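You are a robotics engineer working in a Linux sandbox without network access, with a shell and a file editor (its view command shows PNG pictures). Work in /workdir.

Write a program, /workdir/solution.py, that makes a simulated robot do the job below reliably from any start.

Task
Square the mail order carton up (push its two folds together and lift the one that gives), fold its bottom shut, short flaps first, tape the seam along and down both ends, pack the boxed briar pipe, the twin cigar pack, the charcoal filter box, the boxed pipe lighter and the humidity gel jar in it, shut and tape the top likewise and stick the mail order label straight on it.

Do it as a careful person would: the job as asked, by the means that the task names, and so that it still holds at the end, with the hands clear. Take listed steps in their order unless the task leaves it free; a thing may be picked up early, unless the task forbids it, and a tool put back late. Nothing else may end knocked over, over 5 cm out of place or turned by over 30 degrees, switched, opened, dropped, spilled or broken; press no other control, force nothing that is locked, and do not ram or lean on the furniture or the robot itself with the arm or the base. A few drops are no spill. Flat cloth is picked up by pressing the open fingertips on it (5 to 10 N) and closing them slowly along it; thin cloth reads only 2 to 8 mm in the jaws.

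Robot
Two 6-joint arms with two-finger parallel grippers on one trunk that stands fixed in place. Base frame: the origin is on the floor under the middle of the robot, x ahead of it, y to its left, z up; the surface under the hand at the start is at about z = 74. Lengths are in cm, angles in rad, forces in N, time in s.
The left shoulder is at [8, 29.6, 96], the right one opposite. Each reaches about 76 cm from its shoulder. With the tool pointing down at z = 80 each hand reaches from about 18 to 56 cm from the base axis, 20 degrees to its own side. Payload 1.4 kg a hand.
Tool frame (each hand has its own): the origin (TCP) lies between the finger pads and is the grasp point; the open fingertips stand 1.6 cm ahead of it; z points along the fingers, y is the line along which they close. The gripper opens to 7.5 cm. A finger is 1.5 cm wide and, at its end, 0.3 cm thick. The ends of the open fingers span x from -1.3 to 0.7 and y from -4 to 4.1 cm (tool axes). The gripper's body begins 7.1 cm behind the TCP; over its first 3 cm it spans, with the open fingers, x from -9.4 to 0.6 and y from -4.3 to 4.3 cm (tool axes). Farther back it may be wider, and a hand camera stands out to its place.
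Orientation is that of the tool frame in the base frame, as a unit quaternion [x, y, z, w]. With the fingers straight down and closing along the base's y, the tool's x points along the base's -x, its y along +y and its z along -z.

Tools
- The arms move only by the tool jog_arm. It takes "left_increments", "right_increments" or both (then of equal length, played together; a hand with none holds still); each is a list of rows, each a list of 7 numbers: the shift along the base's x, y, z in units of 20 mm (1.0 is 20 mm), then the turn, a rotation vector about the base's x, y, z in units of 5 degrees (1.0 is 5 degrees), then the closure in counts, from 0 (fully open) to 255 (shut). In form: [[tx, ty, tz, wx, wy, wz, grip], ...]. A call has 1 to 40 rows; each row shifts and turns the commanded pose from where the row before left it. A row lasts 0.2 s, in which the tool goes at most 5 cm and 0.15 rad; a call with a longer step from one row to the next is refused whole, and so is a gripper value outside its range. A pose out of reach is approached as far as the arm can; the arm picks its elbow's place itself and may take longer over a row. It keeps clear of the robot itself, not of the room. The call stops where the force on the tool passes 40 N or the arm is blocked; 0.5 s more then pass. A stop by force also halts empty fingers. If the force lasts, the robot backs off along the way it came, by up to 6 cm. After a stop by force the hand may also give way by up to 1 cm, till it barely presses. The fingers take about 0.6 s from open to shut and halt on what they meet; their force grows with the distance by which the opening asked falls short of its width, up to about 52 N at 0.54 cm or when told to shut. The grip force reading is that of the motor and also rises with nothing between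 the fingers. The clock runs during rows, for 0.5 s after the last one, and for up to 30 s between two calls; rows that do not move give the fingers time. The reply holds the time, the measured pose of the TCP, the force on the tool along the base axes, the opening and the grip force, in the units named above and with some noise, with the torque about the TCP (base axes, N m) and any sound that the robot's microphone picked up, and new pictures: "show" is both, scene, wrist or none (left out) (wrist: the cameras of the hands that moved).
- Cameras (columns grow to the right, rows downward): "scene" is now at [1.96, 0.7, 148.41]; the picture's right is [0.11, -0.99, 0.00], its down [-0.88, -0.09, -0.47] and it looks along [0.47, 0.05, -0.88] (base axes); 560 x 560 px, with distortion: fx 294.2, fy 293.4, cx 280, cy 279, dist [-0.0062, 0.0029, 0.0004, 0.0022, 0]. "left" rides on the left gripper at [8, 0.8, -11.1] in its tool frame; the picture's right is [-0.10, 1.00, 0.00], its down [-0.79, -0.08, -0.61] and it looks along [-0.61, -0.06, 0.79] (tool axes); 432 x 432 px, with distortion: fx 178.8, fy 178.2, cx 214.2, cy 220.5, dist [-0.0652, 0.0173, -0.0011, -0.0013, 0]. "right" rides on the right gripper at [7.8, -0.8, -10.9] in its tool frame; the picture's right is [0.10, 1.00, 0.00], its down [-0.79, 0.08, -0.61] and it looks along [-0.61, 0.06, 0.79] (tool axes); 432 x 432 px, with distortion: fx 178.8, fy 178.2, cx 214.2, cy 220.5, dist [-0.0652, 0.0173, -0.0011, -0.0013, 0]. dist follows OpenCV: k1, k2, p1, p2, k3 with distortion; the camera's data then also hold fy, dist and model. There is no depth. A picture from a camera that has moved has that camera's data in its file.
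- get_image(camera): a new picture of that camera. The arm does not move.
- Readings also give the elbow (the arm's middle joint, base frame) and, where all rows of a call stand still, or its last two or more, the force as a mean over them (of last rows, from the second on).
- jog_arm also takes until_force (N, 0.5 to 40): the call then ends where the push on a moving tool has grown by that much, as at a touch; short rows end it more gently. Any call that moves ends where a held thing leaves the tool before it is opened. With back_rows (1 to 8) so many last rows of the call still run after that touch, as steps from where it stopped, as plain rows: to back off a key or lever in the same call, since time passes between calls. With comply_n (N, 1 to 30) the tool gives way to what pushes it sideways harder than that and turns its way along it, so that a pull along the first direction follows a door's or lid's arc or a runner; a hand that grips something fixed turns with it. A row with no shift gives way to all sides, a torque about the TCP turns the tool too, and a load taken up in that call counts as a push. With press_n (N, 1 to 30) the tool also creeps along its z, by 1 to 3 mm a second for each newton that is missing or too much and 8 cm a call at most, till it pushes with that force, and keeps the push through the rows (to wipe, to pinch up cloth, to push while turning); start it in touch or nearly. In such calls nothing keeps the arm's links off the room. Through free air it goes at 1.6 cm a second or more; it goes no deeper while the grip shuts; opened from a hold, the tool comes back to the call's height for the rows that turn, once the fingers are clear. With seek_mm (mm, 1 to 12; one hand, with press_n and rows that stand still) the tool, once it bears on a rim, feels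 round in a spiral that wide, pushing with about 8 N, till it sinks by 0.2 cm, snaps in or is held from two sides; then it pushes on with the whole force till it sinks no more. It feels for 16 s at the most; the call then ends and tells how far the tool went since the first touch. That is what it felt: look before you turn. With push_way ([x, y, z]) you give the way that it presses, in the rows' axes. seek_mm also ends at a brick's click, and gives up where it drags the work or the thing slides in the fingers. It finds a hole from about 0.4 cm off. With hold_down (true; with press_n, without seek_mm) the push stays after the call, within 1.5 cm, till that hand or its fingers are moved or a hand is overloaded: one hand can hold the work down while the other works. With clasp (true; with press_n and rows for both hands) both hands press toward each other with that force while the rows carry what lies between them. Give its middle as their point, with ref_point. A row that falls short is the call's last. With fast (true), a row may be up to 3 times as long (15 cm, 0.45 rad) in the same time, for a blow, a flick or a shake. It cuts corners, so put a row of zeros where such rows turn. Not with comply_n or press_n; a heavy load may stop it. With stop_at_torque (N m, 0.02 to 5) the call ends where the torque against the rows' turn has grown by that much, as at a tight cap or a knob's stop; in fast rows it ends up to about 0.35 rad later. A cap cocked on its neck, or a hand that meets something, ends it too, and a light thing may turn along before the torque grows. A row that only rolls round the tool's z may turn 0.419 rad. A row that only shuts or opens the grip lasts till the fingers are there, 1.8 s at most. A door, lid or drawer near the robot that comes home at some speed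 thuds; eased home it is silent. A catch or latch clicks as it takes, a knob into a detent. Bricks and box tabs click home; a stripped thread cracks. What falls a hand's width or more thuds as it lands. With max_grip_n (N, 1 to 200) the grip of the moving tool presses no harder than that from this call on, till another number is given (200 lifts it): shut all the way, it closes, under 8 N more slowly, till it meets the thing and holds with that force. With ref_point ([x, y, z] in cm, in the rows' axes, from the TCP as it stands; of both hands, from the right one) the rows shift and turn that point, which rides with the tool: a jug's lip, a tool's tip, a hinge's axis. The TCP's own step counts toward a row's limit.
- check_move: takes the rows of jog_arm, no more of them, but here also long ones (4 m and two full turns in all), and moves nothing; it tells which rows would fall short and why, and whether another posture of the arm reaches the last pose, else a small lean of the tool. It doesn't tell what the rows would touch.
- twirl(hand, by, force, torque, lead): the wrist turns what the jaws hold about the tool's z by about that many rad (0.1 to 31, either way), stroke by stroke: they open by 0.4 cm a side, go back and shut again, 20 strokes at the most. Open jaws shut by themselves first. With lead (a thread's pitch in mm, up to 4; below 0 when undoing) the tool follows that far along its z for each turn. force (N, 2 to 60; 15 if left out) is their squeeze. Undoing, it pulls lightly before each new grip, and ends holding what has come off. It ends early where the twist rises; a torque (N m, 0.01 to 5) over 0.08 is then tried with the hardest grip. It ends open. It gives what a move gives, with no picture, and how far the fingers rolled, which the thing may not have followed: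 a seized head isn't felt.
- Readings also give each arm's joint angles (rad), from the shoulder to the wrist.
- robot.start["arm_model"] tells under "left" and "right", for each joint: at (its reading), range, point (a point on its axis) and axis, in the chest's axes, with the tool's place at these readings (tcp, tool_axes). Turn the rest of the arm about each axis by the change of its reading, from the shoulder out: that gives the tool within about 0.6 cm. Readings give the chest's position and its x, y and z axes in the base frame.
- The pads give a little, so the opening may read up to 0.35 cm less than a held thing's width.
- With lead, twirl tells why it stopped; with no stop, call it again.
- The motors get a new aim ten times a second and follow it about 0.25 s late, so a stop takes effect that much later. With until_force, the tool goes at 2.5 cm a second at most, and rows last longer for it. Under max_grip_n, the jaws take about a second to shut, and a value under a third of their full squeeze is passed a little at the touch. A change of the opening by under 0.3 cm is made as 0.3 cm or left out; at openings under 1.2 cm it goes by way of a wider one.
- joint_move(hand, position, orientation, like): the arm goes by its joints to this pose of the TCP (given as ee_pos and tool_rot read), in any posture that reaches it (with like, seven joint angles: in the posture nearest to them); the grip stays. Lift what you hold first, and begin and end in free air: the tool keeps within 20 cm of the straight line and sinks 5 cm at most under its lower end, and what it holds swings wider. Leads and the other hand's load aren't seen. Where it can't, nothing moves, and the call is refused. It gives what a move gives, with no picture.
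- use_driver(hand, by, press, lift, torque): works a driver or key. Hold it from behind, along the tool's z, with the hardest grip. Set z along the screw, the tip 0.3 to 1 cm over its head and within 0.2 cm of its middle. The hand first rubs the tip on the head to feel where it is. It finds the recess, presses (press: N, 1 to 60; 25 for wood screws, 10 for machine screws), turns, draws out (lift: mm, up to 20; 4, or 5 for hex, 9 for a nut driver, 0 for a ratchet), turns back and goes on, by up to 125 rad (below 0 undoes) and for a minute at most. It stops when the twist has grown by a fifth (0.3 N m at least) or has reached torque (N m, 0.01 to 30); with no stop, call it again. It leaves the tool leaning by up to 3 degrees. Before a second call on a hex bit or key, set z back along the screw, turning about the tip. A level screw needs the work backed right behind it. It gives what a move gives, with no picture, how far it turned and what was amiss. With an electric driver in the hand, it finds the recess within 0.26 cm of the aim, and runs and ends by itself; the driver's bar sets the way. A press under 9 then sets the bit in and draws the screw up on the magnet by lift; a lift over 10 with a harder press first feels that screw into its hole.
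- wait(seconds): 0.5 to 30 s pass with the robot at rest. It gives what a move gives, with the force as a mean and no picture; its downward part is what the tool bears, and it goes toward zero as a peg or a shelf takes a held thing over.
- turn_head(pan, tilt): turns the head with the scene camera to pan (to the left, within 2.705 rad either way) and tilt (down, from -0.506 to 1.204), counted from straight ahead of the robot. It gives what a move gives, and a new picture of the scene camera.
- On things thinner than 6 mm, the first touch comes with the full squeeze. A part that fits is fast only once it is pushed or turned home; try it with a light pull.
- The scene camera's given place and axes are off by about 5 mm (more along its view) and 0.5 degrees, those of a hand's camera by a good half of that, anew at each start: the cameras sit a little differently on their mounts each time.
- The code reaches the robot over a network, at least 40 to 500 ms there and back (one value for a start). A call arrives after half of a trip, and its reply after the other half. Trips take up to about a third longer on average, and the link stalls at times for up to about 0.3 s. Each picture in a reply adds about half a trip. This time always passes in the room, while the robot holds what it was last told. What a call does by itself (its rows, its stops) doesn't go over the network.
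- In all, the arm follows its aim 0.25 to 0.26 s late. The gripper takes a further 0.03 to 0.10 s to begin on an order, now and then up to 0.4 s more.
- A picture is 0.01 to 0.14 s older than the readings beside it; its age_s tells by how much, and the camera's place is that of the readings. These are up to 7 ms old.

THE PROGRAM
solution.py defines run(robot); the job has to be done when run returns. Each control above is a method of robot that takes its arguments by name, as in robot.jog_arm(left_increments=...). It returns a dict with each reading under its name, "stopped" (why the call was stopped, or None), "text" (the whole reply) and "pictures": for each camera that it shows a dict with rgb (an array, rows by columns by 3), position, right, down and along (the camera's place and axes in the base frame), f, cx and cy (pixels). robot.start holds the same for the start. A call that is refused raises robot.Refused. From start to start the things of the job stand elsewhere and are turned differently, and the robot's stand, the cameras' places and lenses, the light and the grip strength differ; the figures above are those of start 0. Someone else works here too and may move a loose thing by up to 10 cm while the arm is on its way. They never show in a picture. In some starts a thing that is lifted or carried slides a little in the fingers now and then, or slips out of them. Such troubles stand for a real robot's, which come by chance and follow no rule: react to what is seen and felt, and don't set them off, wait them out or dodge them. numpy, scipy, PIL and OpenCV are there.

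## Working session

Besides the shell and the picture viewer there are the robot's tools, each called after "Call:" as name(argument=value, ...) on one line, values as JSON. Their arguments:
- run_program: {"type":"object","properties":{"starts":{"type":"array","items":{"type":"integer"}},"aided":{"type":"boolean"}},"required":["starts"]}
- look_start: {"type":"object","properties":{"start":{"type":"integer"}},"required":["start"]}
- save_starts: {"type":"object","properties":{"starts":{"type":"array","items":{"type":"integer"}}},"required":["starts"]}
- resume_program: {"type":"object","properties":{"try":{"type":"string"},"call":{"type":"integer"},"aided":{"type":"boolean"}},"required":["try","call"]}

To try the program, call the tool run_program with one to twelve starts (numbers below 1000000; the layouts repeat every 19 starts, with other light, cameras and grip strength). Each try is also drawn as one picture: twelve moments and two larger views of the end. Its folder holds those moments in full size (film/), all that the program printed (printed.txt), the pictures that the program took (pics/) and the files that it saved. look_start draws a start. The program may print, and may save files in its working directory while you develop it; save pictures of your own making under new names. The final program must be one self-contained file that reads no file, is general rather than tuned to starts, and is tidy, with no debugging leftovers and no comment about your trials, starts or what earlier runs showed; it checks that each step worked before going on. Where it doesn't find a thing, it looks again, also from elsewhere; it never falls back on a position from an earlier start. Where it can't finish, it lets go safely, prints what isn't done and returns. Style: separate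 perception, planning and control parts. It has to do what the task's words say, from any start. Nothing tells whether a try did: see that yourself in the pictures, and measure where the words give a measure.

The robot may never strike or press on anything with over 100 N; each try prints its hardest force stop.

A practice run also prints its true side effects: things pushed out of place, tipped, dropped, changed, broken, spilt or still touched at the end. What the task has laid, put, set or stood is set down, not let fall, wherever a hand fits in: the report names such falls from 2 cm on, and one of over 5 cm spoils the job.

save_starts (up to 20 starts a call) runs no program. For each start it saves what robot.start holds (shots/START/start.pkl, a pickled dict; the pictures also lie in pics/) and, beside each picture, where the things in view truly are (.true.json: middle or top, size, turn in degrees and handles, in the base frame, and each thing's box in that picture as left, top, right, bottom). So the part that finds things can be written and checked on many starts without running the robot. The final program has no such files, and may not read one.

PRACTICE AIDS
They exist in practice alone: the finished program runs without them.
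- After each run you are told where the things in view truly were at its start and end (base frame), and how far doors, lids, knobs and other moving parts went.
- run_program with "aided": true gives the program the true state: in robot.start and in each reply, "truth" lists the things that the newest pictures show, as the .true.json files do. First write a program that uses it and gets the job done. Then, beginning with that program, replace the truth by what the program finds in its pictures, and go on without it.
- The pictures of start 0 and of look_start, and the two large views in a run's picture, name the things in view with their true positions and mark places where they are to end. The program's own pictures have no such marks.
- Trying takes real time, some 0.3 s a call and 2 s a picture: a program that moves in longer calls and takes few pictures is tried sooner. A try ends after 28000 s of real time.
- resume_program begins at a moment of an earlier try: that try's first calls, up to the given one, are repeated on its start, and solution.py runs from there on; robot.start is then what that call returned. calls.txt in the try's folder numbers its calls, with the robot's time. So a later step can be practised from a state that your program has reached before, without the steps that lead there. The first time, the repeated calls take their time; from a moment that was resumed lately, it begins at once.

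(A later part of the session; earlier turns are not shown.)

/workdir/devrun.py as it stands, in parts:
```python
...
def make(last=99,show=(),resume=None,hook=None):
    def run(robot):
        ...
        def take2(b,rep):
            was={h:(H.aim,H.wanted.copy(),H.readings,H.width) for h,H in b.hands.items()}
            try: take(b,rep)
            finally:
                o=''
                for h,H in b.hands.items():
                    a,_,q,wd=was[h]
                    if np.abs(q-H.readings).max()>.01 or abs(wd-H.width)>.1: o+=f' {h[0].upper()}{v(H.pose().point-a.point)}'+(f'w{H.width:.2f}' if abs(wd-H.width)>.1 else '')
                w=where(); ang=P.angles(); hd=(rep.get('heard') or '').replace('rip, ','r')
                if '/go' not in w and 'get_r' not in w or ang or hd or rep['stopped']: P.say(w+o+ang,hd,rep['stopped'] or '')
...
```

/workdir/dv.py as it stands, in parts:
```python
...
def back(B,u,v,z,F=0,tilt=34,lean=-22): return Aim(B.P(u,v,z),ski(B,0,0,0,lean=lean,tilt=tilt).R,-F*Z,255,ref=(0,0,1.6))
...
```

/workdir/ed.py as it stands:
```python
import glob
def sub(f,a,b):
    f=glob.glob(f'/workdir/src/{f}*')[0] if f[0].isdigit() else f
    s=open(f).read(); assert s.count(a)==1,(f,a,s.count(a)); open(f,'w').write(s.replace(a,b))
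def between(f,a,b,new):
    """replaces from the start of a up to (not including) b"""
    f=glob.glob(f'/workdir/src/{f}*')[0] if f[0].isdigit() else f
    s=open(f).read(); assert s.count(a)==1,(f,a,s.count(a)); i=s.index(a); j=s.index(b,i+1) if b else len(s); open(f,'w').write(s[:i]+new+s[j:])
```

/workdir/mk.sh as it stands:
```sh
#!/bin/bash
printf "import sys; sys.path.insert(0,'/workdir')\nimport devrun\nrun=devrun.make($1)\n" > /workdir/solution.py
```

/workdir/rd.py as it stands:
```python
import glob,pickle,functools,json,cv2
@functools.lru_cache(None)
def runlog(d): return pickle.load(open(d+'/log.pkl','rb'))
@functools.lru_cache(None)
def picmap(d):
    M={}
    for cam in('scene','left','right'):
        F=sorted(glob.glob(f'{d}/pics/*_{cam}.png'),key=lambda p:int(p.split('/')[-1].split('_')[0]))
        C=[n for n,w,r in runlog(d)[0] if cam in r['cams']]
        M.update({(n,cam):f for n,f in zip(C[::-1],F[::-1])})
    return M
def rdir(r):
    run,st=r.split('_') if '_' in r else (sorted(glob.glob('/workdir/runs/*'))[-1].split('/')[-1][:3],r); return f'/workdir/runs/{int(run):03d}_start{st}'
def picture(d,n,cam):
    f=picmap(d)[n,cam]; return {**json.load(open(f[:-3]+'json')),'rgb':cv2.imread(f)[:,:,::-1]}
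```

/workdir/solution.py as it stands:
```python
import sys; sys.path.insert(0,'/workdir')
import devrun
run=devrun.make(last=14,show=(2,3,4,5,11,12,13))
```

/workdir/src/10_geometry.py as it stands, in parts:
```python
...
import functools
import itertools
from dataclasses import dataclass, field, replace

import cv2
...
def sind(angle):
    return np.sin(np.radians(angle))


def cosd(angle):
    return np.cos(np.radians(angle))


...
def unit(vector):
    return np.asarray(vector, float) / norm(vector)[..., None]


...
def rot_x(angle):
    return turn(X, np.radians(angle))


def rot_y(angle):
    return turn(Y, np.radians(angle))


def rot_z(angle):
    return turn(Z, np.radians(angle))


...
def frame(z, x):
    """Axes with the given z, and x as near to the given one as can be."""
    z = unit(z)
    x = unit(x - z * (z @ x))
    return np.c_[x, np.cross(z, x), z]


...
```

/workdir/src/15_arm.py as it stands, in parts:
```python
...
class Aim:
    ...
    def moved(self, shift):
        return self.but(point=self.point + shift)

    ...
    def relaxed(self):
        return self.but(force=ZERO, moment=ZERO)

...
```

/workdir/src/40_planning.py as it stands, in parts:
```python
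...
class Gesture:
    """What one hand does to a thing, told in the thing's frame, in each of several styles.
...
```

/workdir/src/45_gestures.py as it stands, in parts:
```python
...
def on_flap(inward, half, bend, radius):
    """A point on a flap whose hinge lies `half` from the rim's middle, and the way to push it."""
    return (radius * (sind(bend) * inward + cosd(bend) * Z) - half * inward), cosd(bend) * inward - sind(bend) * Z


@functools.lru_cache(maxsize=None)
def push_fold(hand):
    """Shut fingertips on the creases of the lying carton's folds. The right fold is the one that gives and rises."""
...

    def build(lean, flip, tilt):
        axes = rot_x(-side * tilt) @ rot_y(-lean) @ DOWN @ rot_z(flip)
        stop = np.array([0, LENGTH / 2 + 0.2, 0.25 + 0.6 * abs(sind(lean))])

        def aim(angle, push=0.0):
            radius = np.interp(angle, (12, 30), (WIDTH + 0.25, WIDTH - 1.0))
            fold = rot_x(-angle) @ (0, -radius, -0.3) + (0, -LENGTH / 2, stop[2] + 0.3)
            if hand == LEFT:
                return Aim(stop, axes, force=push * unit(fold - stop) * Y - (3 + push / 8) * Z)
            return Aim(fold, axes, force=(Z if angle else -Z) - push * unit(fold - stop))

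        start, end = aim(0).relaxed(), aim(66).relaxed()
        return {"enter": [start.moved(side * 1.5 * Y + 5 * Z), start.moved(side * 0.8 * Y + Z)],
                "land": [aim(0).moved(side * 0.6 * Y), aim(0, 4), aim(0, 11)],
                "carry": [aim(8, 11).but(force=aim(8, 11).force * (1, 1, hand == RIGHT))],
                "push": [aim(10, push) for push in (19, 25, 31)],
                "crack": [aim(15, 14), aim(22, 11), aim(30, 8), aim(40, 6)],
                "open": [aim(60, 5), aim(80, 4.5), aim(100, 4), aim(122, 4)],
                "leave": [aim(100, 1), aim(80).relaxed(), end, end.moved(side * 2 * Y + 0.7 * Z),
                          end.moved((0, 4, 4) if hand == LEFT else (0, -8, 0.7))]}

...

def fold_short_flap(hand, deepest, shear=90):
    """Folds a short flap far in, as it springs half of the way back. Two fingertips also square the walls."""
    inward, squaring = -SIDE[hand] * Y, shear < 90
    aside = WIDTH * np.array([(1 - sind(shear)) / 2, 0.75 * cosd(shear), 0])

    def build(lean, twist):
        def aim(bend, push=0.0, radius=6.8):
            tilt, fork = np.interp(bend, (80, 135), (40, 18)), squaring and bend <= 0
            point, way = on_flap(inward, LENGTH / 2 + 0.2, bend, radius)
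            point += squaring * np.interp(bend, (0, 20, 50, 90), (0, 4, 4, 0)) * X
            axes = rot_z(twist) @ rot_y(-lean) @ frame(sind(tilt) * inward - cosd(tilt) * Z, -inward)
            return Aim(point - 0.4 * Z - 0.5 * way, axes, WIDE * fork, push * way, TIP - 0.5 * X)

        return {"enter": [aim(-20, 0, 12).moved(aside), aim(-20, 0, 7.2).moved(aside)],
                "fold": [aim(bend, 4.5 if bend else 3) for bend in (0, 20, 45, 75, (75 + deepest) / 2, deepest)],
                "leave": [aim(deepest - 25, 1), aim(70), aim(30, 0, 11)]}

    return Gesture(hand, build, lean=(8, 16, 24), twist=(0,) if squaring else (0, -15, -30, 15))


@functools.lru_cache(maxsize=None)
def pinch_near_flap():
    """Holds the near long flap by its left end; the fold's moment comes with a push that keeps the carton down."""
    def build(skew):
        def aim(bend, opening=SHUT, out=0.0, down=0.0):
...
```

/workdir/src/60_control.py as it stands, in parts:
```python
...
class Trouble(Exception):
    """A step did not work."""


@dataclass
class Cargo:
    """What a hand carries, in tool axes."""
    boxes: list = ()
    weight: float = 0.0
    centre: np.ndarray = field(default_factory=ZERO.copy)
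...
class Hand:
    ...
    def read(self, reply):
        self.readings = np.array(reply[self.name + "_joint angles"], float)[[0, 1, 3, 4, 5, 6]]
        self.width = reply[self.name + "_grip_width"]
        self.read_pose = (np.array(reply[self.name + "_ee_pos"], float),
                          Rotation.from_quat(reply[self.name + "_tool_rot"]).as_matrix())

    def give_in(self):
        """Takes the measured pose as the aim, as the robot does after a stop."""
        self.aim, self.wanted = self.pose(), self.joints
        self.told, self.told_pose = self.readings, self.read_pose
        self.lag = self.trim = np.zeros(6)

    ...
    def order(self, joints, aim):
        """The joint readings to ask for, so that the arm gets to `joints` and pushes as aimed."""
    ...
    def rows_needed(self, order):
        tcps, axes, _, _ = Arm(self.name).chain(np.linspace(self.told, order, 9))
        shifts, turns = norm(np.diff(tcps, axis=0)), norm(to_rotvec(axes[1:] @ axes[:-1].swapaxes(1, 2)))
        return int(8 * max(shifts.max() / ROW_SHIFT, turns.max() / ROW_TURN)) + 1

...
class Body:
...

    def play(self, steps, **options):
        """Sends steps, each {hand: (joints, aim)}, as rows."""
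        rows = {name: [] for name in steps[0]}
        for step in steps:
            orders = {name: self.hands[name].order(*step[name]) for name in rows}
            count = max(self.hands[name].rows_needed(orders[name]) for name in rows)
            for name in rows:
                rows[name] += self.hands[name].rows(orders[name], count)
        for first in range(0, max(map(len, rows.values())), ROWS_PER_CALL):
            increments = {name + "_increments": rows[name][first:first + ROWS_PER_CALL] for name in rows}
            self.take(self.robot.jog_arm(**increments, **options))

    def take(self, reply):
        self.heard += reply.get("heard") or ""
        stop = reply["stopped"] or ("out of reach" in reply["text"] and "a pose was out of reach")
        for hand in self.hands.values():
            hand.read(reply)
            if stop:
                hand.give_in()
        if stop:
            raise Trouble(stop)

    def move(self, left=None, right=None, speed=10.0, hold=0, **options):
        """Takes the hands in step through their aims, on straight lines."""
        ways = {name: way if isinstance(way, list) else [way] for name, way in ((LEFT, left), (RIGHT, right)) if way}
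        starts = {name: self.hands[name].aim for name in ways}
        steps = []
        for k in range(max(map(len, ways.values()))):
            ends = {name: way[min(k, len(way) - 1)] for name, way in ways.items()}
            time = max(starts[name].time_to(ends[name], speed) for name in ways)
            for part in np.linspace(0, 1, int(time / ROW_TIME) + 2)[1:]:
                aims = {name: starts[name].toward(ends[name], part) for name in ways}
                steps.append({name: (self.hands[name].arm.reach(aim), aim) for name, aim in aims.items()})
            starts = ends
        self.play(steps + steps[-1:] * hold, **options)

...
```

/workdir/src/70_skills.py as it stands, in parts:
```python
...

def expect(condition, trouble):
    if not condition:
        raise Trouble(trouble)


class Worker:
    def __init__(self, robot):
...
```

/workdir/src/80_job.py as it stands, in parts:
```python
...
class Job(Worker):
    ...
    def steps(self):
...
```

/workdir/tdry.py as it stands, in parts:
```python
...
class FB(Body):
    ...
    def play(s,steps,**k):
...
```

Call:
run_program(starts=[9,14,7,13], aided=true)

```text
start 9: the program ran to its end; ended at 221 s after 93 calls; force stops 0; side effects: wc carton back bottom is still touched; picture: runs/059_start9/film.png
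truly, at the start (base frame, cm): mail order carton middle [37.0, 3.4, 74.2], turned -98.0 degrees; boxed briar pipe middle [58.5, 10.2, 75.9], turned -84.0 degrees; mail order carton inside top [32.6, 4.0, 82.8], turned -98.0 degrees; twin cigar pack middle [38.0, 39.1, 75.3], turned -84.0 degrees; charcoal filter box middle [46.7, 32.5, 75.7], turned 101.0 degrees; boxed pipe lighter middle [58.4, 27.5, 75.4], turned 21.0 degrees; humidity gel jar middle [27.9, 29.9, 75.9], turned -30.0 degrees; mail order label middle [48.9, -35.1, 81.5], turned -98.0 degrees; red tape gun middle [32.0, -47.0, 76.9], turned 2.0 degrees; label feeder middle [51.5, -35.4, 77.7], turned -98.0 degrees; mail order carton right wall middle [34.2, -17.4, 74.5], turned to 2.0 degrees (shut 90.0, open 0.0); mail order carton right bottom flap middle [25.2, -16.2, 74.5], turned to -0.0 degrees (shut 90.0, open 0.0); mail order carton back wall middle [34.7, -13.4, 75.2], turned to 178.0 degrees (shut 90.0, open 0.0); mail order carton back bottom flap middle [25.4, -12.1, 75.2], turned to 0.0 degrees (shut 90.0, open 0.0); mail order carton back top flap middle [44.0, -14.7, 75.2], turned to 0.0 degrees (shut 90.0, open 0.0)
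truly, at the end (base frame, cm): mail order carton middle [31.2, -23.2, 87.6], turned -80.0 degrees; boxed briar pipe middle [58.5, 10.2, 75.9], turned -84.0 degrees; mail order carton inside top [39.8, -21.7, 92.1], turned -80.0 degrees; twin cigar pack middle [39.2, 47.5, 75.3], turned -90.0 degrees; charcoal filter box middle [50.8, 38.9, 75.7], turned 90.0 degrees; boxed pipe lighter middle [58.4, 27.5, 75.4], turned 21.0 degrees; mail order carton back bottom flap middle [43.2, -10.9, 97.0], turned to 2.8 degrees (shut 90.0, open 0.0); mail order carton left bottom flap middle [35.1, -4.6, 96.6], turned to 0.1 degrees (shut 90.0, open 0.0); mail order carton back wall middle [43.4, -10.9, 87.6], turned to 53.8 degrees (shut 90.0, open 0.0); mail order carton left wall middle [35.1, -4.6, 87.6], turned to 126.2 degrees (shut 90.0, open 0.0); mail order carton front bottom flap middle [31.3, -23.2, 97.0], turned to 0.6 degrees (shut 90.0, open 0.0); mail order carton right bottom flap middle [39.5, -29.5, 96.6], turned to -0.0 degrees (shut 90.0, open 0.0); mail order carton right wall middle [39.6, -29.5, 87.6], turned to 126.2 degrees (shut 90.0, open 0.0); mail order carton left top flap middle [35.1, -4.6, 78.7], turned to -0.3 degrees (shut 90.0, open 0.0); mail order carton back top flap middle [43.4, -10.9, 78.3], turned to 0.6 degrees (shut 90.0, open 0.0); mail order carton front top flap middle [31.2, -23.2, 78.3], turned to -0.2 degrees (shut 90.0, open 0.0)
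truly, parts that move: mail order carton right wall turns from 90 (shut) to 0 (open) degrees: 2 at the start, 2 to 135 on the way, 126.2 at the end; mail order carton right bottom flap turns from 90 (shut) to 0 (open) degrees: -0 at the start, -0 to -0 on the way, -0 at the end; mail order carton back wall turns from 90 (shut) to 0 (open) degrees: 178 at the start, 45 to 178 on the way, 53.8 at the end; mail order carton back bottom flap turns from 90 (shut) to 0 (open) degrees: 0 at the start, -2.8 to 2.8 on the way, 2.8 at the end; mail order carton back top flap turns from 90 (shut) to 0 (open) degrees: 0 at the start, -1 to 2.4 on the way, 0.6 at the end; mail order carton left wall turns from 90 (shut) to 0 (open) degrees: 2 at the start, 2 to 135 on the way, 126.2 at the end; mail order carton left top flap turns from 90 (shut) to 0 (open) degrees: 0 at the start, -0.3 to 3.9 on the way, -0.3 at the end; mail order carton left bottom flap turns from 90 (shut) to 0 (open) degrees: 0 at the start, -0.1 to 2.1 on the way, 0.1 at the end

start 14: the program ran to its end; ended at 208 s after 76 calls; force stops 0; side effects: none; picture: runs/059_start14/film.png
truly, at the start (base frame, cm): mail order carton middle [47.5, 2.0, 74.2], turned -93.0 degrees; boxed briar pipe middle [68.4, 19.7, 75.9], turned -28.0 degrees; mail order carton inside top [43.1, 2.2, 82.8], turned -93.0 degrees; twin cigar pack middle [59.0, 34.3, 75.3], turned 73.0 degrees; charcoal filter box middle [49.0, 43.2, 75.7], turned -147.0 degrees; boxed pipe lighter middle [45.7, 21.8, 75.4], turned -101.0 degrees; humidity gel jar middle [34.9, 23.8, 75.9], turned 72.0 degrees; mail order label middle [62.4, -35.5, 81.5], turned -93.0 degrees; mail order carton front bottom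 flap middle [38.2, 2.5, 74.2], turned to 0.0 degrees (shut 90.0, open 0.0); mail order carton back bottom flap middle [37.2, -14.5, 75.2], turned to 0.0 degrees (shut 90.0, open 0.0); mail order carton left bottom flap middle [38.8, 6.5, 74.9], turned to 0.0 degrees (shut 90.0, open 0.0); mail order carton back wall middle [46.6, -15.0, 75.2], turned to 178.0 degrees (shut 90.0, open 0.0); mail order carton left wall middle [47.8, 6.0, 74.9], turned to 2.0 degrees (shut 90.0, open 0.0); mail order carton front top flap middle [56.9, 1.4, 74.2], turned to 0.0 degrees (shut 90.0, open 0.0); mail order carton back top flap middle [55.9, -15.5, 75.2], turned to 0.0 degrees (shut 90.0, open 0.0); mail order carton left top flap middle [56.7, 5.4, 74.9], turned to 0.0 degrees (shut 90.0, open 0.0)
truly, at the end (base frame, cm): mail order carton middle [46.6, 4.3, 74.2], turned -100.0 degrees; boxed briar pipe middle [68.4, 19.7, 75.9], turned -28.0 degrees; mail order carton inside top [42.2, 5.1, 82.8], turned -100.0 degrees; twin cigar pack middle [59.0, 34.3, 75.3], turned 73.0 degrees; charcoal filter box middle [49.0, 43.2, 75.7], turned -147.0 degrees; boxed pipe lighter middle [47.6, 32.8, 75.4], turned 90.0 degrees; humidity gel jar middle [39.2, 33.0, 75.9], turned 73.0 degrees; mail order label middle [62.4, -35.5, 81.5], turned -93.0 degrees; mail order carton left bottom flap middle [38.5, 10.1, 76.5], turned to 0.0 degrees (shut 90.0, open 0.0); red tape gun middle [46.6, -48.7, 76.9], turned 7.0 degrees
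truly, parts that move: mail order carton front bottom flap turns from 90 (shut) to 0 (open) degrees: 0 at the start, 0 to 0.1 on the way, 0.1 at the end; mail order carton back bottom flap turns from 90 (shut) to 0 (open) degrees: 0 at the start, 0 to 0.1 on the way, 0.1 at the end; mail order carton left bottom flap turns from 90 (shut) to 0 (open) degrees: 0 at the start, 0 to 0 on the way, 0 at the end; mail order carton back wall turns from 90 (shut) to 0 (open) degrees: 178 at the start, 137.3 to 178 on the way, 166.7 at the end; mail order carton left wall turns from 90 (shut) to 0 (open) degrees: 2 at the start, 2 to 42.7 on the way, 13.3 at the end; mail order carton front top flap turns from 90 (shut) to 0 (open) degrees: 0 at the start, 0 to 0 on the way, 0 at the end; mail order carton back top flap turns from 90 (shut) to 0 (open) degrees: 0 at the start, 0 to 0.1 on the way, 0.1 at the end; mail order carton left top flap turns from 90 (shut) to 0 (open) degrees: 0 at the start, 0 to 0 on the way, -0 at the end

start 7: the program ran to its end; ended at 298 s after 129 calls; force stops 0; side effects: wc carton back bottom is still touched; picture: runs/059_start7/film.png
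truly, at the start (base frame, cm): mail order carton middle [43.3, -2.9, 74.2], turned -72.0 degrees; boxed briar pipe middle [60.4, 32.0, 75.9], turned 88.0 degrees; mail order carton inside top [39.0, -4.2, 82.8], turned -72.0 degrees; twin cigar pack middle [49.2, 29.6, 75.3], turned -72.0 degrees; charcoal filter box middle [37.8, 15.9, 75.7], turned -33.0 degrees; boxed pipe lighter middle [60.4, 17.6, 75.4], turned 57.0 degrees; humidity gel jar middle [37.4, 25.6, 75.9], turned 74.0 degrees; mail order label middle [68.3, -33.8, 81.5], turned -103.0 degrees; mail order carton front bottom flap middle [34.4, -5.7, 74.2], turned to 0.0 degrees (shut 90.0, open 0.0); mail order carton left bottom flap middle [33.5, -1.8, 74.9], turned to 0.0 degrees (shut 90.0, open 0.0); mail order carton back bottom flap middle [39.5, -21.9, 75.2], turned to 0.0 degrees (shut 90.0, open 0.0); mail order carton left wall middle [42.1, 1.0, 74.9], turned to 2.0 degrees (shut 90.0, open 0.0); mail order carton back wall middle [48.4, -19.1, 75.2], turned to 178.0 degrees (shut 90.0, open 0.0); mail order carton front top flap middle [52.3, 0.0, 74.2], turned to 0.0 degrees (shut 90.0, open 0.0); mail order carton left top flap middle [50.7, 3.7, 74.9], turned to 0.0 degrees (shut 90.0, open 0.0); mail order carton back top flap middle [57.4, -16.2, 75.2], turned to 0.0 degrees (shut 90.0, open 0.0)
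truly, at the end (base frame, cm): mail order carton middle [34.9, -26.6, 87.6], turned -86.0 degrees; boxed briar pipe middle [48.1, 44.7, 75.9], turned -60.0 degrees; mail order carton inside top [43.5, -26.0, 92.2], turned -86.0 degrees; twin cigar pack middle [44.8, 32.8, 75.3], turned -30.0 degrees; charcoal filter box middle [26.7, 27.3, 75.7], turned -90.0 degrees; mail order label middle [68.3, -33.8, 81.5], turned -103.0 degrees; mail order carton back bottom flap middle [45.9, -13.8, 97.1], turned to 6.4 degrees (shut 90.0, open 0.0); mail order carton left bottom flap middle [39.5, -7.5, 96.7], turned to -2.9 degrees (shut 90.0, open 0.0); mail order carton back wall middle [46.5, -13.8, 87.7], turned to 45.1 degrees (shut 90.0, open 0.0); mail order carton front bottom flap middle [34.9, -26.6, 97.0], turned to 0.1 degrees (shut 90.0, open 0.0); mail order carton left wall middle [39.7, -7.6, 87.7], turned to 134.9 degrees (shut 90.0, open 0.0); mail order carton right bottom flap middle [41.6, -32.8, 96.7], turned to -0.0 degrees (shut 90.0, open 0.0); mail order carton right wall middle [41.7, -32.8, 87.7], turned to 134.9 degrees (shut 90.0, open 0.0); mail order carton back top flap middle [46.4, -13.8, 78.3], turned to 1.1 degrees (shut 90.0, open 0.0); mail order carton left top flap middle [39.7, -7.6, 78.7], turned to -0.3 degrees (shut 90.0, open 0.0); mail order carton front top flap middle [35.0, -26.6, 78.3], turned to 1.3 degrees (shut 90.0, open 0.0)
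truly, parts that move: mail order carton front bottom flap turns from 90 (shut) to 0 (open) degrees: 0 at the start, 0 to 0.1 on the way, 0.1 at the end; mail order carton left bottom flap turns from 90 (shut) to 0 (open) degrees: 0 at the start, -2.9 to 2.1 on the way, -2.9 at the end; mail order carton back bottom flap turns from 90 (shut) to 0 (open) degrees: 0 at the start, -2.1 to 6.4 on the way, 6.4 at the end; mail order carton left wall turns from 90 (shut) to 0 (open) degrees: 2 at the start, 2 to 135 on the way, 134.9 at the end; mail order carton back wall turns from 90 (shut) to 0 (open) degrees: 178 at the start, 45 to 178 on the way, 45.1 at the end; mail order carton front top flap turns from 90 (shut) to 0 (open) degrees: 0 at the start, 0 to 1.3 on the way, 1.3 at the end; mail order carton left top flap turns from 90 (shut) to 0 (open) degrees: 0 at the start, -0.3 to 0 on the way, -0.3 at the end; mail order carton back top flap turns from 90 (shut) to 0 (open) degrees: 0 at the start, 0 to 2.5 on the way, 1.1 at the end

start 13: the program ran to its end; ended at 185 s after 74 calls; force stops 0; side effects: wc carton back bottom is still touched; picture: runs/059_start13/film.png
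truly, at the start (base frame, cm): mail order carton middle [42.6, 4.1, 74.2], turned -101.0 degrees; boxed briar pipe middle [51.7, 35.2, 75.9], turned -85.0 degrees; mail order carton inside top [38.3, 5.0, 82.8], turned -101.0 degrees; twin cigar pack middle [43.8, 31.0, 75.3], turned -93.0 degrees; charcoal filter box middle [35.2, 28.3, 75.7], turned -115.0 degrees; boxed pipe lighter middle [30.2, 41.8, 75.4], turned 45.0 degrees; humidity gel jar middle [25.6, 32.8, 75.9], turned -81.0 degrees; mail order label middle [68.4, -28.1, 81.5], turned -104.0 degrees; mail order carton back bottom flap middle [30.1, -10.7, 75.2], turned to 0.0 degrees (shut 90.0, open 0.0); mail order carton back wall middle [39.3, -12.5, 75.2], turned to 178.0 degrees (shut 90.0, open 0.0); mail order carton front bottom flap middle [33.4, 6.0, 74.2], turned to 0.0 degrees (shut 90.0, open 0.0); mail order carton left bottom flap middle [34.6, 9.8, 74.9], turned to 0.0 degrees (shut 90.0, open 0.0); mail order carton left wall middle [43.4, 8.0, 74.9], turned to 2.0 degrees (shut 90.0, open 0.0); mail order carton back top flap middle [48.4, -14.4, 75.2], turned to 0.0 degrees (shut 90.0, open 0.0); mail order carton front top flap middle [51.8, 2.2, 74.2], turned to 0.0 degrees (shut 90.0, open 0.0); mail order carton left top flap middle [52.3, 6.2, 74.9], turned to 0.0 degrees (shut 90.0, open 0.0)
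truly, at the end (base frame, cm): mail order carton middle [41.5, 2.5, 74.5], turned -108.0 degrees; boxed briar pipe middle [53.6, 38.7, 75.9], turned -91.0 degrees; mail order carton inside top [37.6, 3.7, 83.3], turned -108.0 degrees; twin cigar pack middle [43.8, 31.0, 75.3], turned -93.0 degrees; charcoal filter box middle [42.0, 44.8, 75.7], turned 90.0 degrees; boxed pipe lighter middle [30.2, 41.8, 75.4], turned 45.0 degrees; humidity gel jar middle [25.6, 32.8, 75.9], turned -81.0 degrees; mail order label middle [68.4, -28.1, 81.5], turned -104.0 degrees; mail order carton back bottom flap middle [32.4, 2.1, 92.1], turned to -2.4 degrees (shut 90.0, open 0.0); mail order carton right bottom flap middle [29.0, -8.5, 83.4], turned to -0.0 degrees (shut 90.0, open 0.0); mail order carton back wall middle [41.3, -0.7, 91.6], turned to 100.6 degrees (shut 90.0, open 0.0); mail order carton right wall middle [37.5, -11.2, 83.0], turned to 79.4 degrees (shut 90.0, open 0.0); mail order carton front bottom flap middle [32.6, 5.3, 74.9], turned to 0.7 degrees (shut 90.0, open 0.0); mail order carton left bottom flap middle [36.7, 15.7, 83.4], turned to 0.0 degrees (shut 90.0, open 0.0); mail order carton back top flap middle [50.2, -3.6, 91.2], turned to -0.9 degrees (shut 90.0, open 0.0); mail order carton left wall middle [45.3, 13.0, 83.1], turned to 79.4 degrees (shut 90.0, open 0.0)
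truly, parts that move: mail order carton back bottom flap turns from 90 (shut) to 0 (open) degrees: 0 at the start, -2.4 to 0 on the way, -2.4 at the end; mail order carton back wall turns from 90 (shut) to 0 (open) degrees: 178 at the start, 45 to 178 on the way, 100.6 at the end; mail order carton front bottom flap turns from 90 (shut) to 0 (open) degrees: 0 at the start, 0 to 0.7 on the way, 0.7 at the end; mail order carton left bottom flap turns from 90 (shut) to 0 (open) degrees: 0 at the start, 0 to 0 on the way, 0 at the end; mail order carton left wall turns from 90 (shut) to 0 (open) degrees: 2 at the start, 2 to 135 on the way, 79.4 at the end; mail order carton back top flap turns from 90 (shut) to 0 (open) degrees: 0 at the start, -0.9 to 0 on the way, -0.9 at the end; mail order carton front top flap turns from 90 (shut) to 0 (open) degrees: 0 at the start, 0 to 0 on the way, 0 at the end; mail order carton left top flap turns from 90 (shut) to 0 (open) degrees: 0 at the start, 0 to 2.4 on the way, 1.3 at the end
```

```bash
cd /workdir && cat > from.sh <<'E'
#!/bin/bash
# from.sh START STAGE [run]: log from a stage on
r=${3:-$(ls /workdir/runs | sort -V | tail -1 | cut -d_ -f1)}
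for d in $(ls -d /workdir/runs/${r}_start$1 | sort -V); do echo "## $(basename $d) $(grep layout $d/out.txt | cut -d' ' -f3-)"; awk "/===== $2 /{f=1} f" $d/out.txt | cut -c1-150; done
E
chmod +x from.sh; ./from.sh '*' 2
```

```text
## 059_start7 (42.0,2.0,-15.0) (36.0,-14.0,5.0) (42.0,-8.0,50.0) (46.0,-4.0,0.0) (36.0,6.0,5.0) (38.0,-14.0,10.0) (48.0,-8.0,55.0)
85 ===== 2 square the carton up
85   plan square_up53 l 0.0 0 0 45
85   plan square_up53 r 0.4 15 0 25
90   CONFIRM flat carton 1 (43.4,-2.9,17.5) 
91 square_up55 L(0.2,0.2,-0.2) R(-0.7,1.1,-0.0)  
92 square_up57 L(-0.3,-0.4,-0.0) R(0.4,0.4,0.4)  
93 square_up60 L(-0.1,-0.5,-0.0) R(0.3,0.6,0.4)  
94 square_up61 L(0.1,0.2,-0.2) R(-0.4,-2.5,-0.8)  
95 square_up60 L(-0.2,-0.5,0.0) R(0.5,1.3,0.7) W15  
96 square_up61 L(0.1,0.0,-0.2) R(0.4,0.2,0.5) W43  
97 square_up67 R(-0.7,-0.3,-0.8) W130  
98 square_up69 L(-0.0,-0.1,-0.4) R(0.0,0.0,0.1) W69  
101   SEE 1 (42.3,2.0,-18.3) s69 [0 0 0 0] err (-0.9,-1.3,-1.0)3.6 > (0.0,0.1,-0.0)0.1
101 ===== 3 fold the bottom shut
101   plan stand_up79 r 0.1 28 -35 85
104   SEE 1 (42.0,2.1,-18.7) s69 [-1  1 -2  1] err (0.1,0.1,-0.0)0.2 > (-0.3,0.2,0.0)0.5
105 stand_up80 R(-0.0,0.0,-0.1)  
106 stand_up81 R(-0.1,0.1,-0.1)w1.38  
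107 stand_up82 R(-0.0,0.2,-0.1)w0.27  
108 stand_up88 R(-0.1,-0.0,0.0) W74  
109 stand_up90 R(0.4,0.1,0.5) fb6  
110   SEE 1 (37.3,-11.5,5.5) s74 [0 0 6 0] err (-0.9,0.5,-0.0)1.4 > (0.1,-0.0,-0.0)0.1
110   plan fold_short128 l 0.0 8 0
113   SEE 1 (37.4,-11.6,5.1) s73 [0 0 7 0] err (0.1,-0.0,0.1)0.2 > (0.2,-0.2,0.1)0.4
114 fold_short129 L(0.1,-0.1,-0.1)  
115 fold_short133 L(0.3,-0.4,0.0) R(0.2,0.3,0.5) W90  
116 fold_short133 L(-0.9,-0.1,-1.1)w0.00 W111  
117 fold_short133 L(-0.2,0.8,0.3) W129  
118 fold_short133 L(-0.9,1.0,-1.2) W132  
119 fold_short133 L(1.2,1.5,2.4) R(0.5,-1.0,0.5) W135  
120 fold_short133 L(1.8,0.5,5.9)  
121 fold_short133 L(1.9,0.8,5.6)  
122 fold_short133 L(1.9,1.2,5.1)  
123 fold_short138 L(0.0,-0.0,-0.3) R(0.6,-0.6,0.5)  
123   plan pinch_near141 l 0.0 -76
124 pinch_near141/go83 L(0.3,-0.2,0.0)w5.73 R(0.8,-0.4,0.5) lb-3  
126   SEE 0 (37.3,-14.1,5.1) s89 [ 0  0  0 74] err (-1.0,3.1,-0.0)7.0 > (-1.0,3.1,-0.0)7.0
127 pinch_near142 L(0.1,-0.0,-0.4)  
128 pinch_near143 L(0.2,-0.2,-0.3)w0.00  
128 END TROUBLE the near flap is not in the fingers
129 
## 059_start9 (38.0,12.0,5.0) (34.0,-12.0,10.0) (36.0,-14.0,40.0) (40.0,6.0,0.0) (34.0,10.0,0.0) (38.0,-14.0,10.0) (46.0,-12.0,45.0)
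51 ===== 2 square the carton up
51   plan square_up53 l 0.0 0 0 45
51   plan square_up53 r 0.1 0 0 35
56   CONFIRM flat carton 1 (37.0,3.5,-7.8) 
57 square_up55 L(-0.1,-0.2,-0.2) R(-0.2,0.8,0.2)  
58 square_up57 L(-0.0,-0.3,-0.1) R(-0.1,0.8,0.4)  
59 square_up60 L(-0.0,-0.5,-0.1) R(-0.1,1.3,0.9) W14  
60 square_up61 L(-0.1,-0.0,-0.3) R(0.3,0.0,0.5) W40  
61 square_up67 L(-0.0,0.2,-0.4) R(-0.2,0.5,0.2) W131 lt4  
62 square_up69 L(0.1,-0.0,-0.1) R(-0.1,0.1,-0.1) W72 lt1  
65   SEE 1 (37.7,10.2,2.4) s72 [-1  0  0  1] err (0.6,-1.6,-2.1)6.6 > (0.0,0.0,-0.0)0.1
65 ===== 3 fold the bottom shut
65   plan stand_up79 r 0.1 35 -35 89
68   SEE 1 (37.4,10.2,2.2) s72 [ 3  2 -3  1] err (-0.0,0.0,-0.0)0.1 > (-0.3,0.1,0.0)0.5
69 stand_up80 R(-0.1,0.0,0.0)  
70 stand_up81 R(-0.3,-0.0,-0.4)w1.76  
71 stand_up82 R(-0.1,0.4,0.1)w0.26 W69  
72 stand_up88 R(-0.0,0.2,-0.1) W74 fb-3  
73 stand_up90 R(0.1,0.1,1.0) fb3  
74   SEE 1 (34.2,-9.4,10.6) s74 [-1  0  3  0] err (-0.3,0.1,-0.0)0.5 > (-0.0,0.0,-0.0)0.1
74   plan fold_short128 l 0.0 8 0
77   SEE 1 (34.5,-9.6,10.0) s74 [-3  4  5  0] err (-0.0,0.0,-0.0)0.1 > (0.2,-0.1,-0.0)0.3
78 fold_short129 L(0.0,0.0,-0.0)  
79 fold_short133 L(0.4,-0.5,0.5) W89  
80 fold_short133 L(-1.1,-0.1,-0.8)w0.00 W108  
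81 fold_short133 L(-0.3,0.6,0.3) W128  
82 fold_short133 L(-1.1,0.9,-1.4) W130  
83 fold_short133 L(1.0,1.6,2.3) W135  
84 fold_short133 L(1.8,0.5,5.3) ft-3  
85 fold_short133 L(1.7,0.8,5.1)  
86 fold_short133  
87 fold_short138 L(-0.1,0.1,-0.1) R(0.5,-0.4,0.9) W126  
87   plan pinch_near141 l 0.0 -70
90   SEE 0 (34.5,-12.0,10.0) s89 [ 0  0  0 74] err (-0.1,2.3,0.1)5.8 > (-0.1,2.3,0.1)5.8
91 pinch_near142 L(-0.0,0.0,-0.3) ft-0  
92 pinch_near143 L(-0.0,0.0,-0.3)w0.00  
92 END TROUBLE the near flap is not in the fingers
93 
## 059_start13 (42.0,4.0,-15.0) (34.0,-6.0,15.0) (38.0,-12.0,45.0) (42.0,8.0,0.0) (34.0,8.0,0.0) (42.0,-10.0,15.0) (44.0,-14.0,45.0)
52 ===== 2 square the carton up
52   plan square_up53 l 0.0 0 0 38
52   plan square_up53 r 0.0 0 0 25
57   CONFIRM flat carton 1 (42.4,4.2,-11.9) 
58 square_up55 L(0.0,-0.2,-0.2) R(-0.2,0.9,0.0)  
59 square_up57 L(0.1,-0.3,-0.0) R(0.1,0.7,0.2)  
60 square_up60 L(0.0,-0.5,-0.0) R(0.1,0.9,0.3)  
61 square_up61 L(0.2,-0.1,-0.2) R(-1.0,-2.6,-1.0)  
62 square_up60 L(-0.0,-0.7,0.0) R(-0.0,1.2,0.2) W12  
63 square_up61 L(0.1,-0.2,-0.1) R(0.2,-0.3,0.3) W41  
64 square_up67 R(-0.9,-0.7,-0.9) W135  
65 square_up69 L(-0.1,-0.1,-0.4) R(0.0,0.0,0.1) W80  
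68   SEE 1 (41.1,2.4,-18.1) s80 [0 0 0 0] err (-0.6,-2.8,-2.4)8.8 > (-0.1,-0.1,-0.0)0.2
68 ===== 3 fold the bottom shut
68   plan stand_up79 r 0.0 28 -35 89
71   SEE 1 (40.7,2.4,-17.7) s81 [-2  1 -2  1] err (-0.1,-0.1,-0.0)0.2 > (-0.6,0.0,-0.0)0.6
72 stand_up80 R(-0.0,-0.0,-0.0)  
73 stand_up81 R(-0.0,-0.1,-0.3)w1.35  stopped in row 5 (right hand): the held thing left the tool; the commanded pose is now the measured one
73 END TROUBLE stopped in row 5 (right hand): the held thing left the tool; the commanded pose is now the measured one
74 
## 059_start14 (46.0,2.0,-10.0) (40.0,-20.0,0.0) (46.0,-6.0,50.0) (46.0,2.0,0.0) (44.0,12.0,0.0) (40.0,-22.0,0.0) (48.0,-10.0,55.0)
59 ===== 2 square the carton up
59   plan square_up53 l 0.0 0 0 45
59   plan square_up53 r 0.1 0 0 35
64   CONFIRM flat carton 1 (47.5,2.0,-3.0) 
65 square_up55 L(-0.1,0.1,-0.1) R(-0.2,1.2,0.2)  
66 square_up57 L(-0.2,-0.5,0.1) R(0.0,0.7,0.1)  
67 square_up60 L(-0.2,-0.6,0.2) R(-0.0,0.8,0.2)  
68 square_up61 L(0.0,0.2,0.0) R(0.2,-2.5,-0.8)  
69 square_up60 L(-0.2,-0.6,0.2) R(0.1,1.5,1.0) W15  
70 square_up61 L(-0.0,0.1,-0.1) R(0.1,0.9,0.1) W43  
71 square_up67 R(-0.1,0.8,0.0)  
72 square_up69 L(-0.0,0.1,-0.4) R(0.1,0.1,-0.1) W13  
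75   SEE 1 (46.7,4.4,-9.5) s13 [-1  3 -1  0] err (-0.6,-2.3,-0.0)2.4 > (0.1,0.1,-0.0)0.1
75 END TROUBLE the carton has not opened
76 
```

```bash
cd /workdir && python3 m.py 150,150,400,350 1.6 4 14:66,69,70,71 7:92,95,96,97
```

```text
(640, 1600, 3)
```

View /workdir/v/a.png

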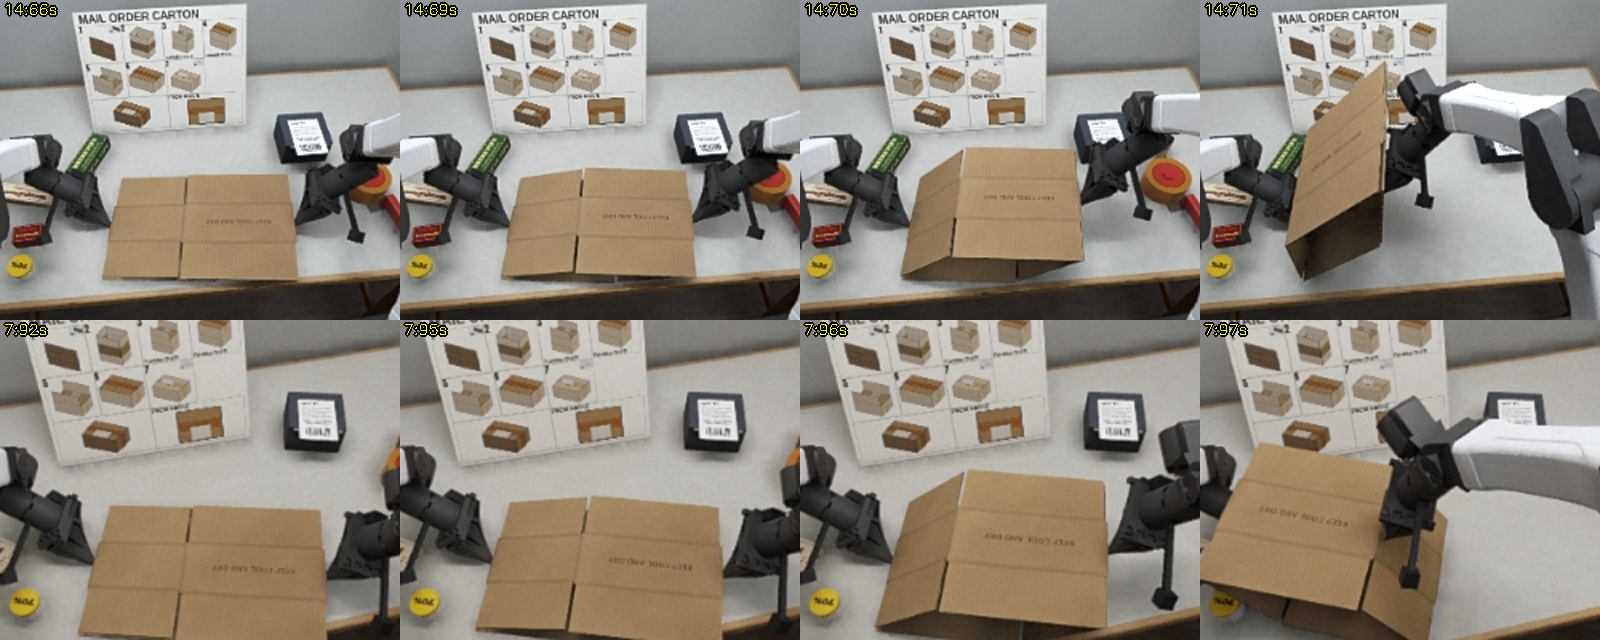

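```bash
cd /workdir && cat > /tmp/e.py <<'E'
from ed import *
between('45','    def build(lean, flip, tilt):\n        axes = rot_x(-side * tilt)','        start, end = aim(0).relaxed()','''    def build(lean, flip, tilt):
        stop = np.array([0, LENGTH / 2 + 0.2, 0.25 + 0.6 * abs(sind(lean))])
        upright = rot_y(-lean) @ DOWN @ rot_z(flip)

        def aim(angle, push=0.0):
            below = np.interp(angle, (12, 30), (-0.3, 1.0))
            fold = rot_x(-angle) @ (0, -WIDTH - 0.25, -0.3) + (0, -LENGTH / 2, stop[2] - below)
            if hand == LEFT:
                return Aim(stop, rot_x(-tilt) @ upright, force=push * unit(fold - stop) * Y - (3 + push / 8) * Z)
            axes = rot_x(np.interp(angle, (15, 40, 85, 120), (tilt, 12, 12, 32))) @ upright
            return Aim(fold, axes, force=np.interp(angle, (0, 8, 30, 50), (-1, 1, 1, 0)) * Z - push * unit(fold - stop))

''')
between('45','def fold_short_flap(','@functools.lru_cache(maxsize=None)\ndef pinch_near_flap','''def fold_short_flap(hand, deepest, shear=90):
    """Folds a short flap far in, as it springs half of the way back.

    Open fingers square the walls until the flap is between them; near the held wall they shear them least.
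    """
    inward, squaring = -SIDE[hand] * Y, hand == LEFT
    aside = WIDTH * np.array([(1 - sind(shear)) / 4, 0.5 * cosd(shear), 0])

    def build(lean, twist):
        def aim(bend, push=0.0, radius=6.8, opening=SHUT):
            tilt, early = np.interp(bend, (80, 135), (40, 18)), squaring * np.interp(bend, (50, 100), (1, 0))
            point, way = on_flap(inward, LENGTH / 2 + 0.2, bend, radius)
            axes = rot_z(twist - 3 * early) @ rot_y(lean * (early - 1)) @ frame(sind(tilt) * inward - cosd(tilt) * Z, -inward)
            return Aim(point + 3.3 * early * X - 0.4 * Z - 0.5 * way, axes, opening * squaring, push * way, TIP - 0.5 * X)

        return {"enter": [aim(-20, 0, radius, WIDE).moved(aside) for radius in (12, 7.2)],
                "fold": [aim(bend, 4.5 if bend else 3, opening=WIDE * (bend < 45))
                         for bend in (0, 20, 38, 58, 80, (80 + deepest) / 2, deepest)],
                "leave": [aim(deepest - 25, 1), aim(70), aim(30, 0, 11)]}

    return Gesture(hand, build, lean=(8, 16, 24), twist=(0,) if squaring else (0, -15, -30, 15))


''')
between('60','    def play(self','    def move(self','''    def play(self, steps, **options):
        """Sends steps, each {hand: (joints, aim)}, as rows. It goes on where a mere flap has left the fingers."""
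        rows, owners = {name: [] for name in steps[0]}, []
        for k, step in enumerate(steps):
            orders = {name: self.hands[name].order(*step[name]) for name in rows}
            count = max(self.hands[name].rows_needed(orders[name]) for name in rows)
            owners += [k] * count
            for name in rows:
                rows[name] += self.hands[name].rows(orders[name], count)
        still = {name: (hand.wanted, hand.aim) for name, hand in self.hands.items()}
        for first in range(0, len(owners), ROWS_PER_CALL):
            increments = {name + "_increments": rows[name][first:first + ROWS_PER_CALL] for name in rows}
            stop = self.take(self.robot.jog_arm(**increments, **options))
            slip = re.search(r"row (\\d+) \\((left|right) hand\\): the held thing left", stop)
            if slip and not self.hands[slip[2]].cargo.weight:
                return self.play([{**still, **step} for step in steps[owners[first + int(slip[1]) - 1]:]], **options)
            expect(not stop, stop)

    def take(self, reply):
        """Reads a reply and tells why the call was stopped, if it was."""
        self.heard += reply.get("heard") or ""
        stop = reply["stopped"] or "a pose was out of reach" * ("out of reach" in reply["text"])
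        for hand in self.hands.values():
            hand.read(reply)
            if stop:
                hand.give_in()
        return stop

''')
sub('70','''def expect(condition, trouble):
    if not condition:
        raise Trouble(trouble)


''','')
sub('60','''    """A step did not work."""

''','''    """A step did not work."""


def expect(condition, trouble):
    if not condition:
        raise Trouble(trouble)

''')
sub('10','import itertools\n','import itertools\nimport re\n')
sub('devrun.py','try: take(b,rep)','try: return take(b,rep)')
E
python3 /tmp/e.py 2>&1 || PYTHONPATH=/workdir python3 /tmp/e.py; ls runs/059_start7/ck* runs/059_start9/ck*; grep -rhoE "stopped in row[^\"']{0,120}" runs/*/out.txt runs/*/calls.txt 2>/dev/null | sed -E 's/[0-9.]+/N/g' | sort | uniq -c | sort -rn | head
```

```text
runs/059_start7/ck0_0.pkl
runs/059_start7/ck1_19.pkl
runs/059_start7/ck2_85.pkl
runs/059_start7/ck3_101.pkl
runs/059_start9/ck0_0.pkl
runs/059_start9/ck1_19.pkl
runs/059_start9/ck2_51.pkl
runs/059_start9/ck3_65.pkl
      4 stopped in row N (right hand): the held thing left the tool; the commanded pose is now the measured one
      2 stopped in row N (right hand): the arm was blocked (forearm on something outside); the commanded pose is now the measured one
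      2 stopped in row N (right hand): the arm was blocked
      2 stopped in row N (right hand): the arm was blocke
      2 stopped in row N (left hand): the force on the too
      2 stopped in row N (left hand): the arm was blocked 
      1 stopped in row N (right hand): the held thing left the tool;
      1 stopped in row N (right hand): the held thing lef
      1 stopped in row N (left hand): the force on the tool passed its limit at N N (the readings are from after the stop); the commanded pos
      1 stopped in row N (left hand): the arm was blocked (hand on something outside); the commanded pose is now the measured one
```

```bash
cd /workdir && export OMP_NUM_THREADS=1 && timeout 500 python3 tdry.py '[9,14]' && ./mk.sh "last=14,show=(3,4,5,11,12,13)"
```

```text
14 31s (46,2,-10) (42,-12,10) (46,-8,50) (48,2,0) (42,12,0) (42,-14,10) (50,-8,60) gL lL tR pack217l=1.9 stick_lab230:obs-1.4 stick_lab231:obs-1.4 stick_lab232:obs-0.2 tR
9 37s (38,12,5) (34,-10,15) (36,-14,40) (44,10,0) (34,10,0) (38,-14,10) (46,-12,50) cL fL square_up57:obs-0.3 stand_up80:obs0.3 tR stick_lab229r=1.3 stick_lab230:obs-1.4 stick_lab231:obs-1.4 stick_lab232:obs-0.2
```

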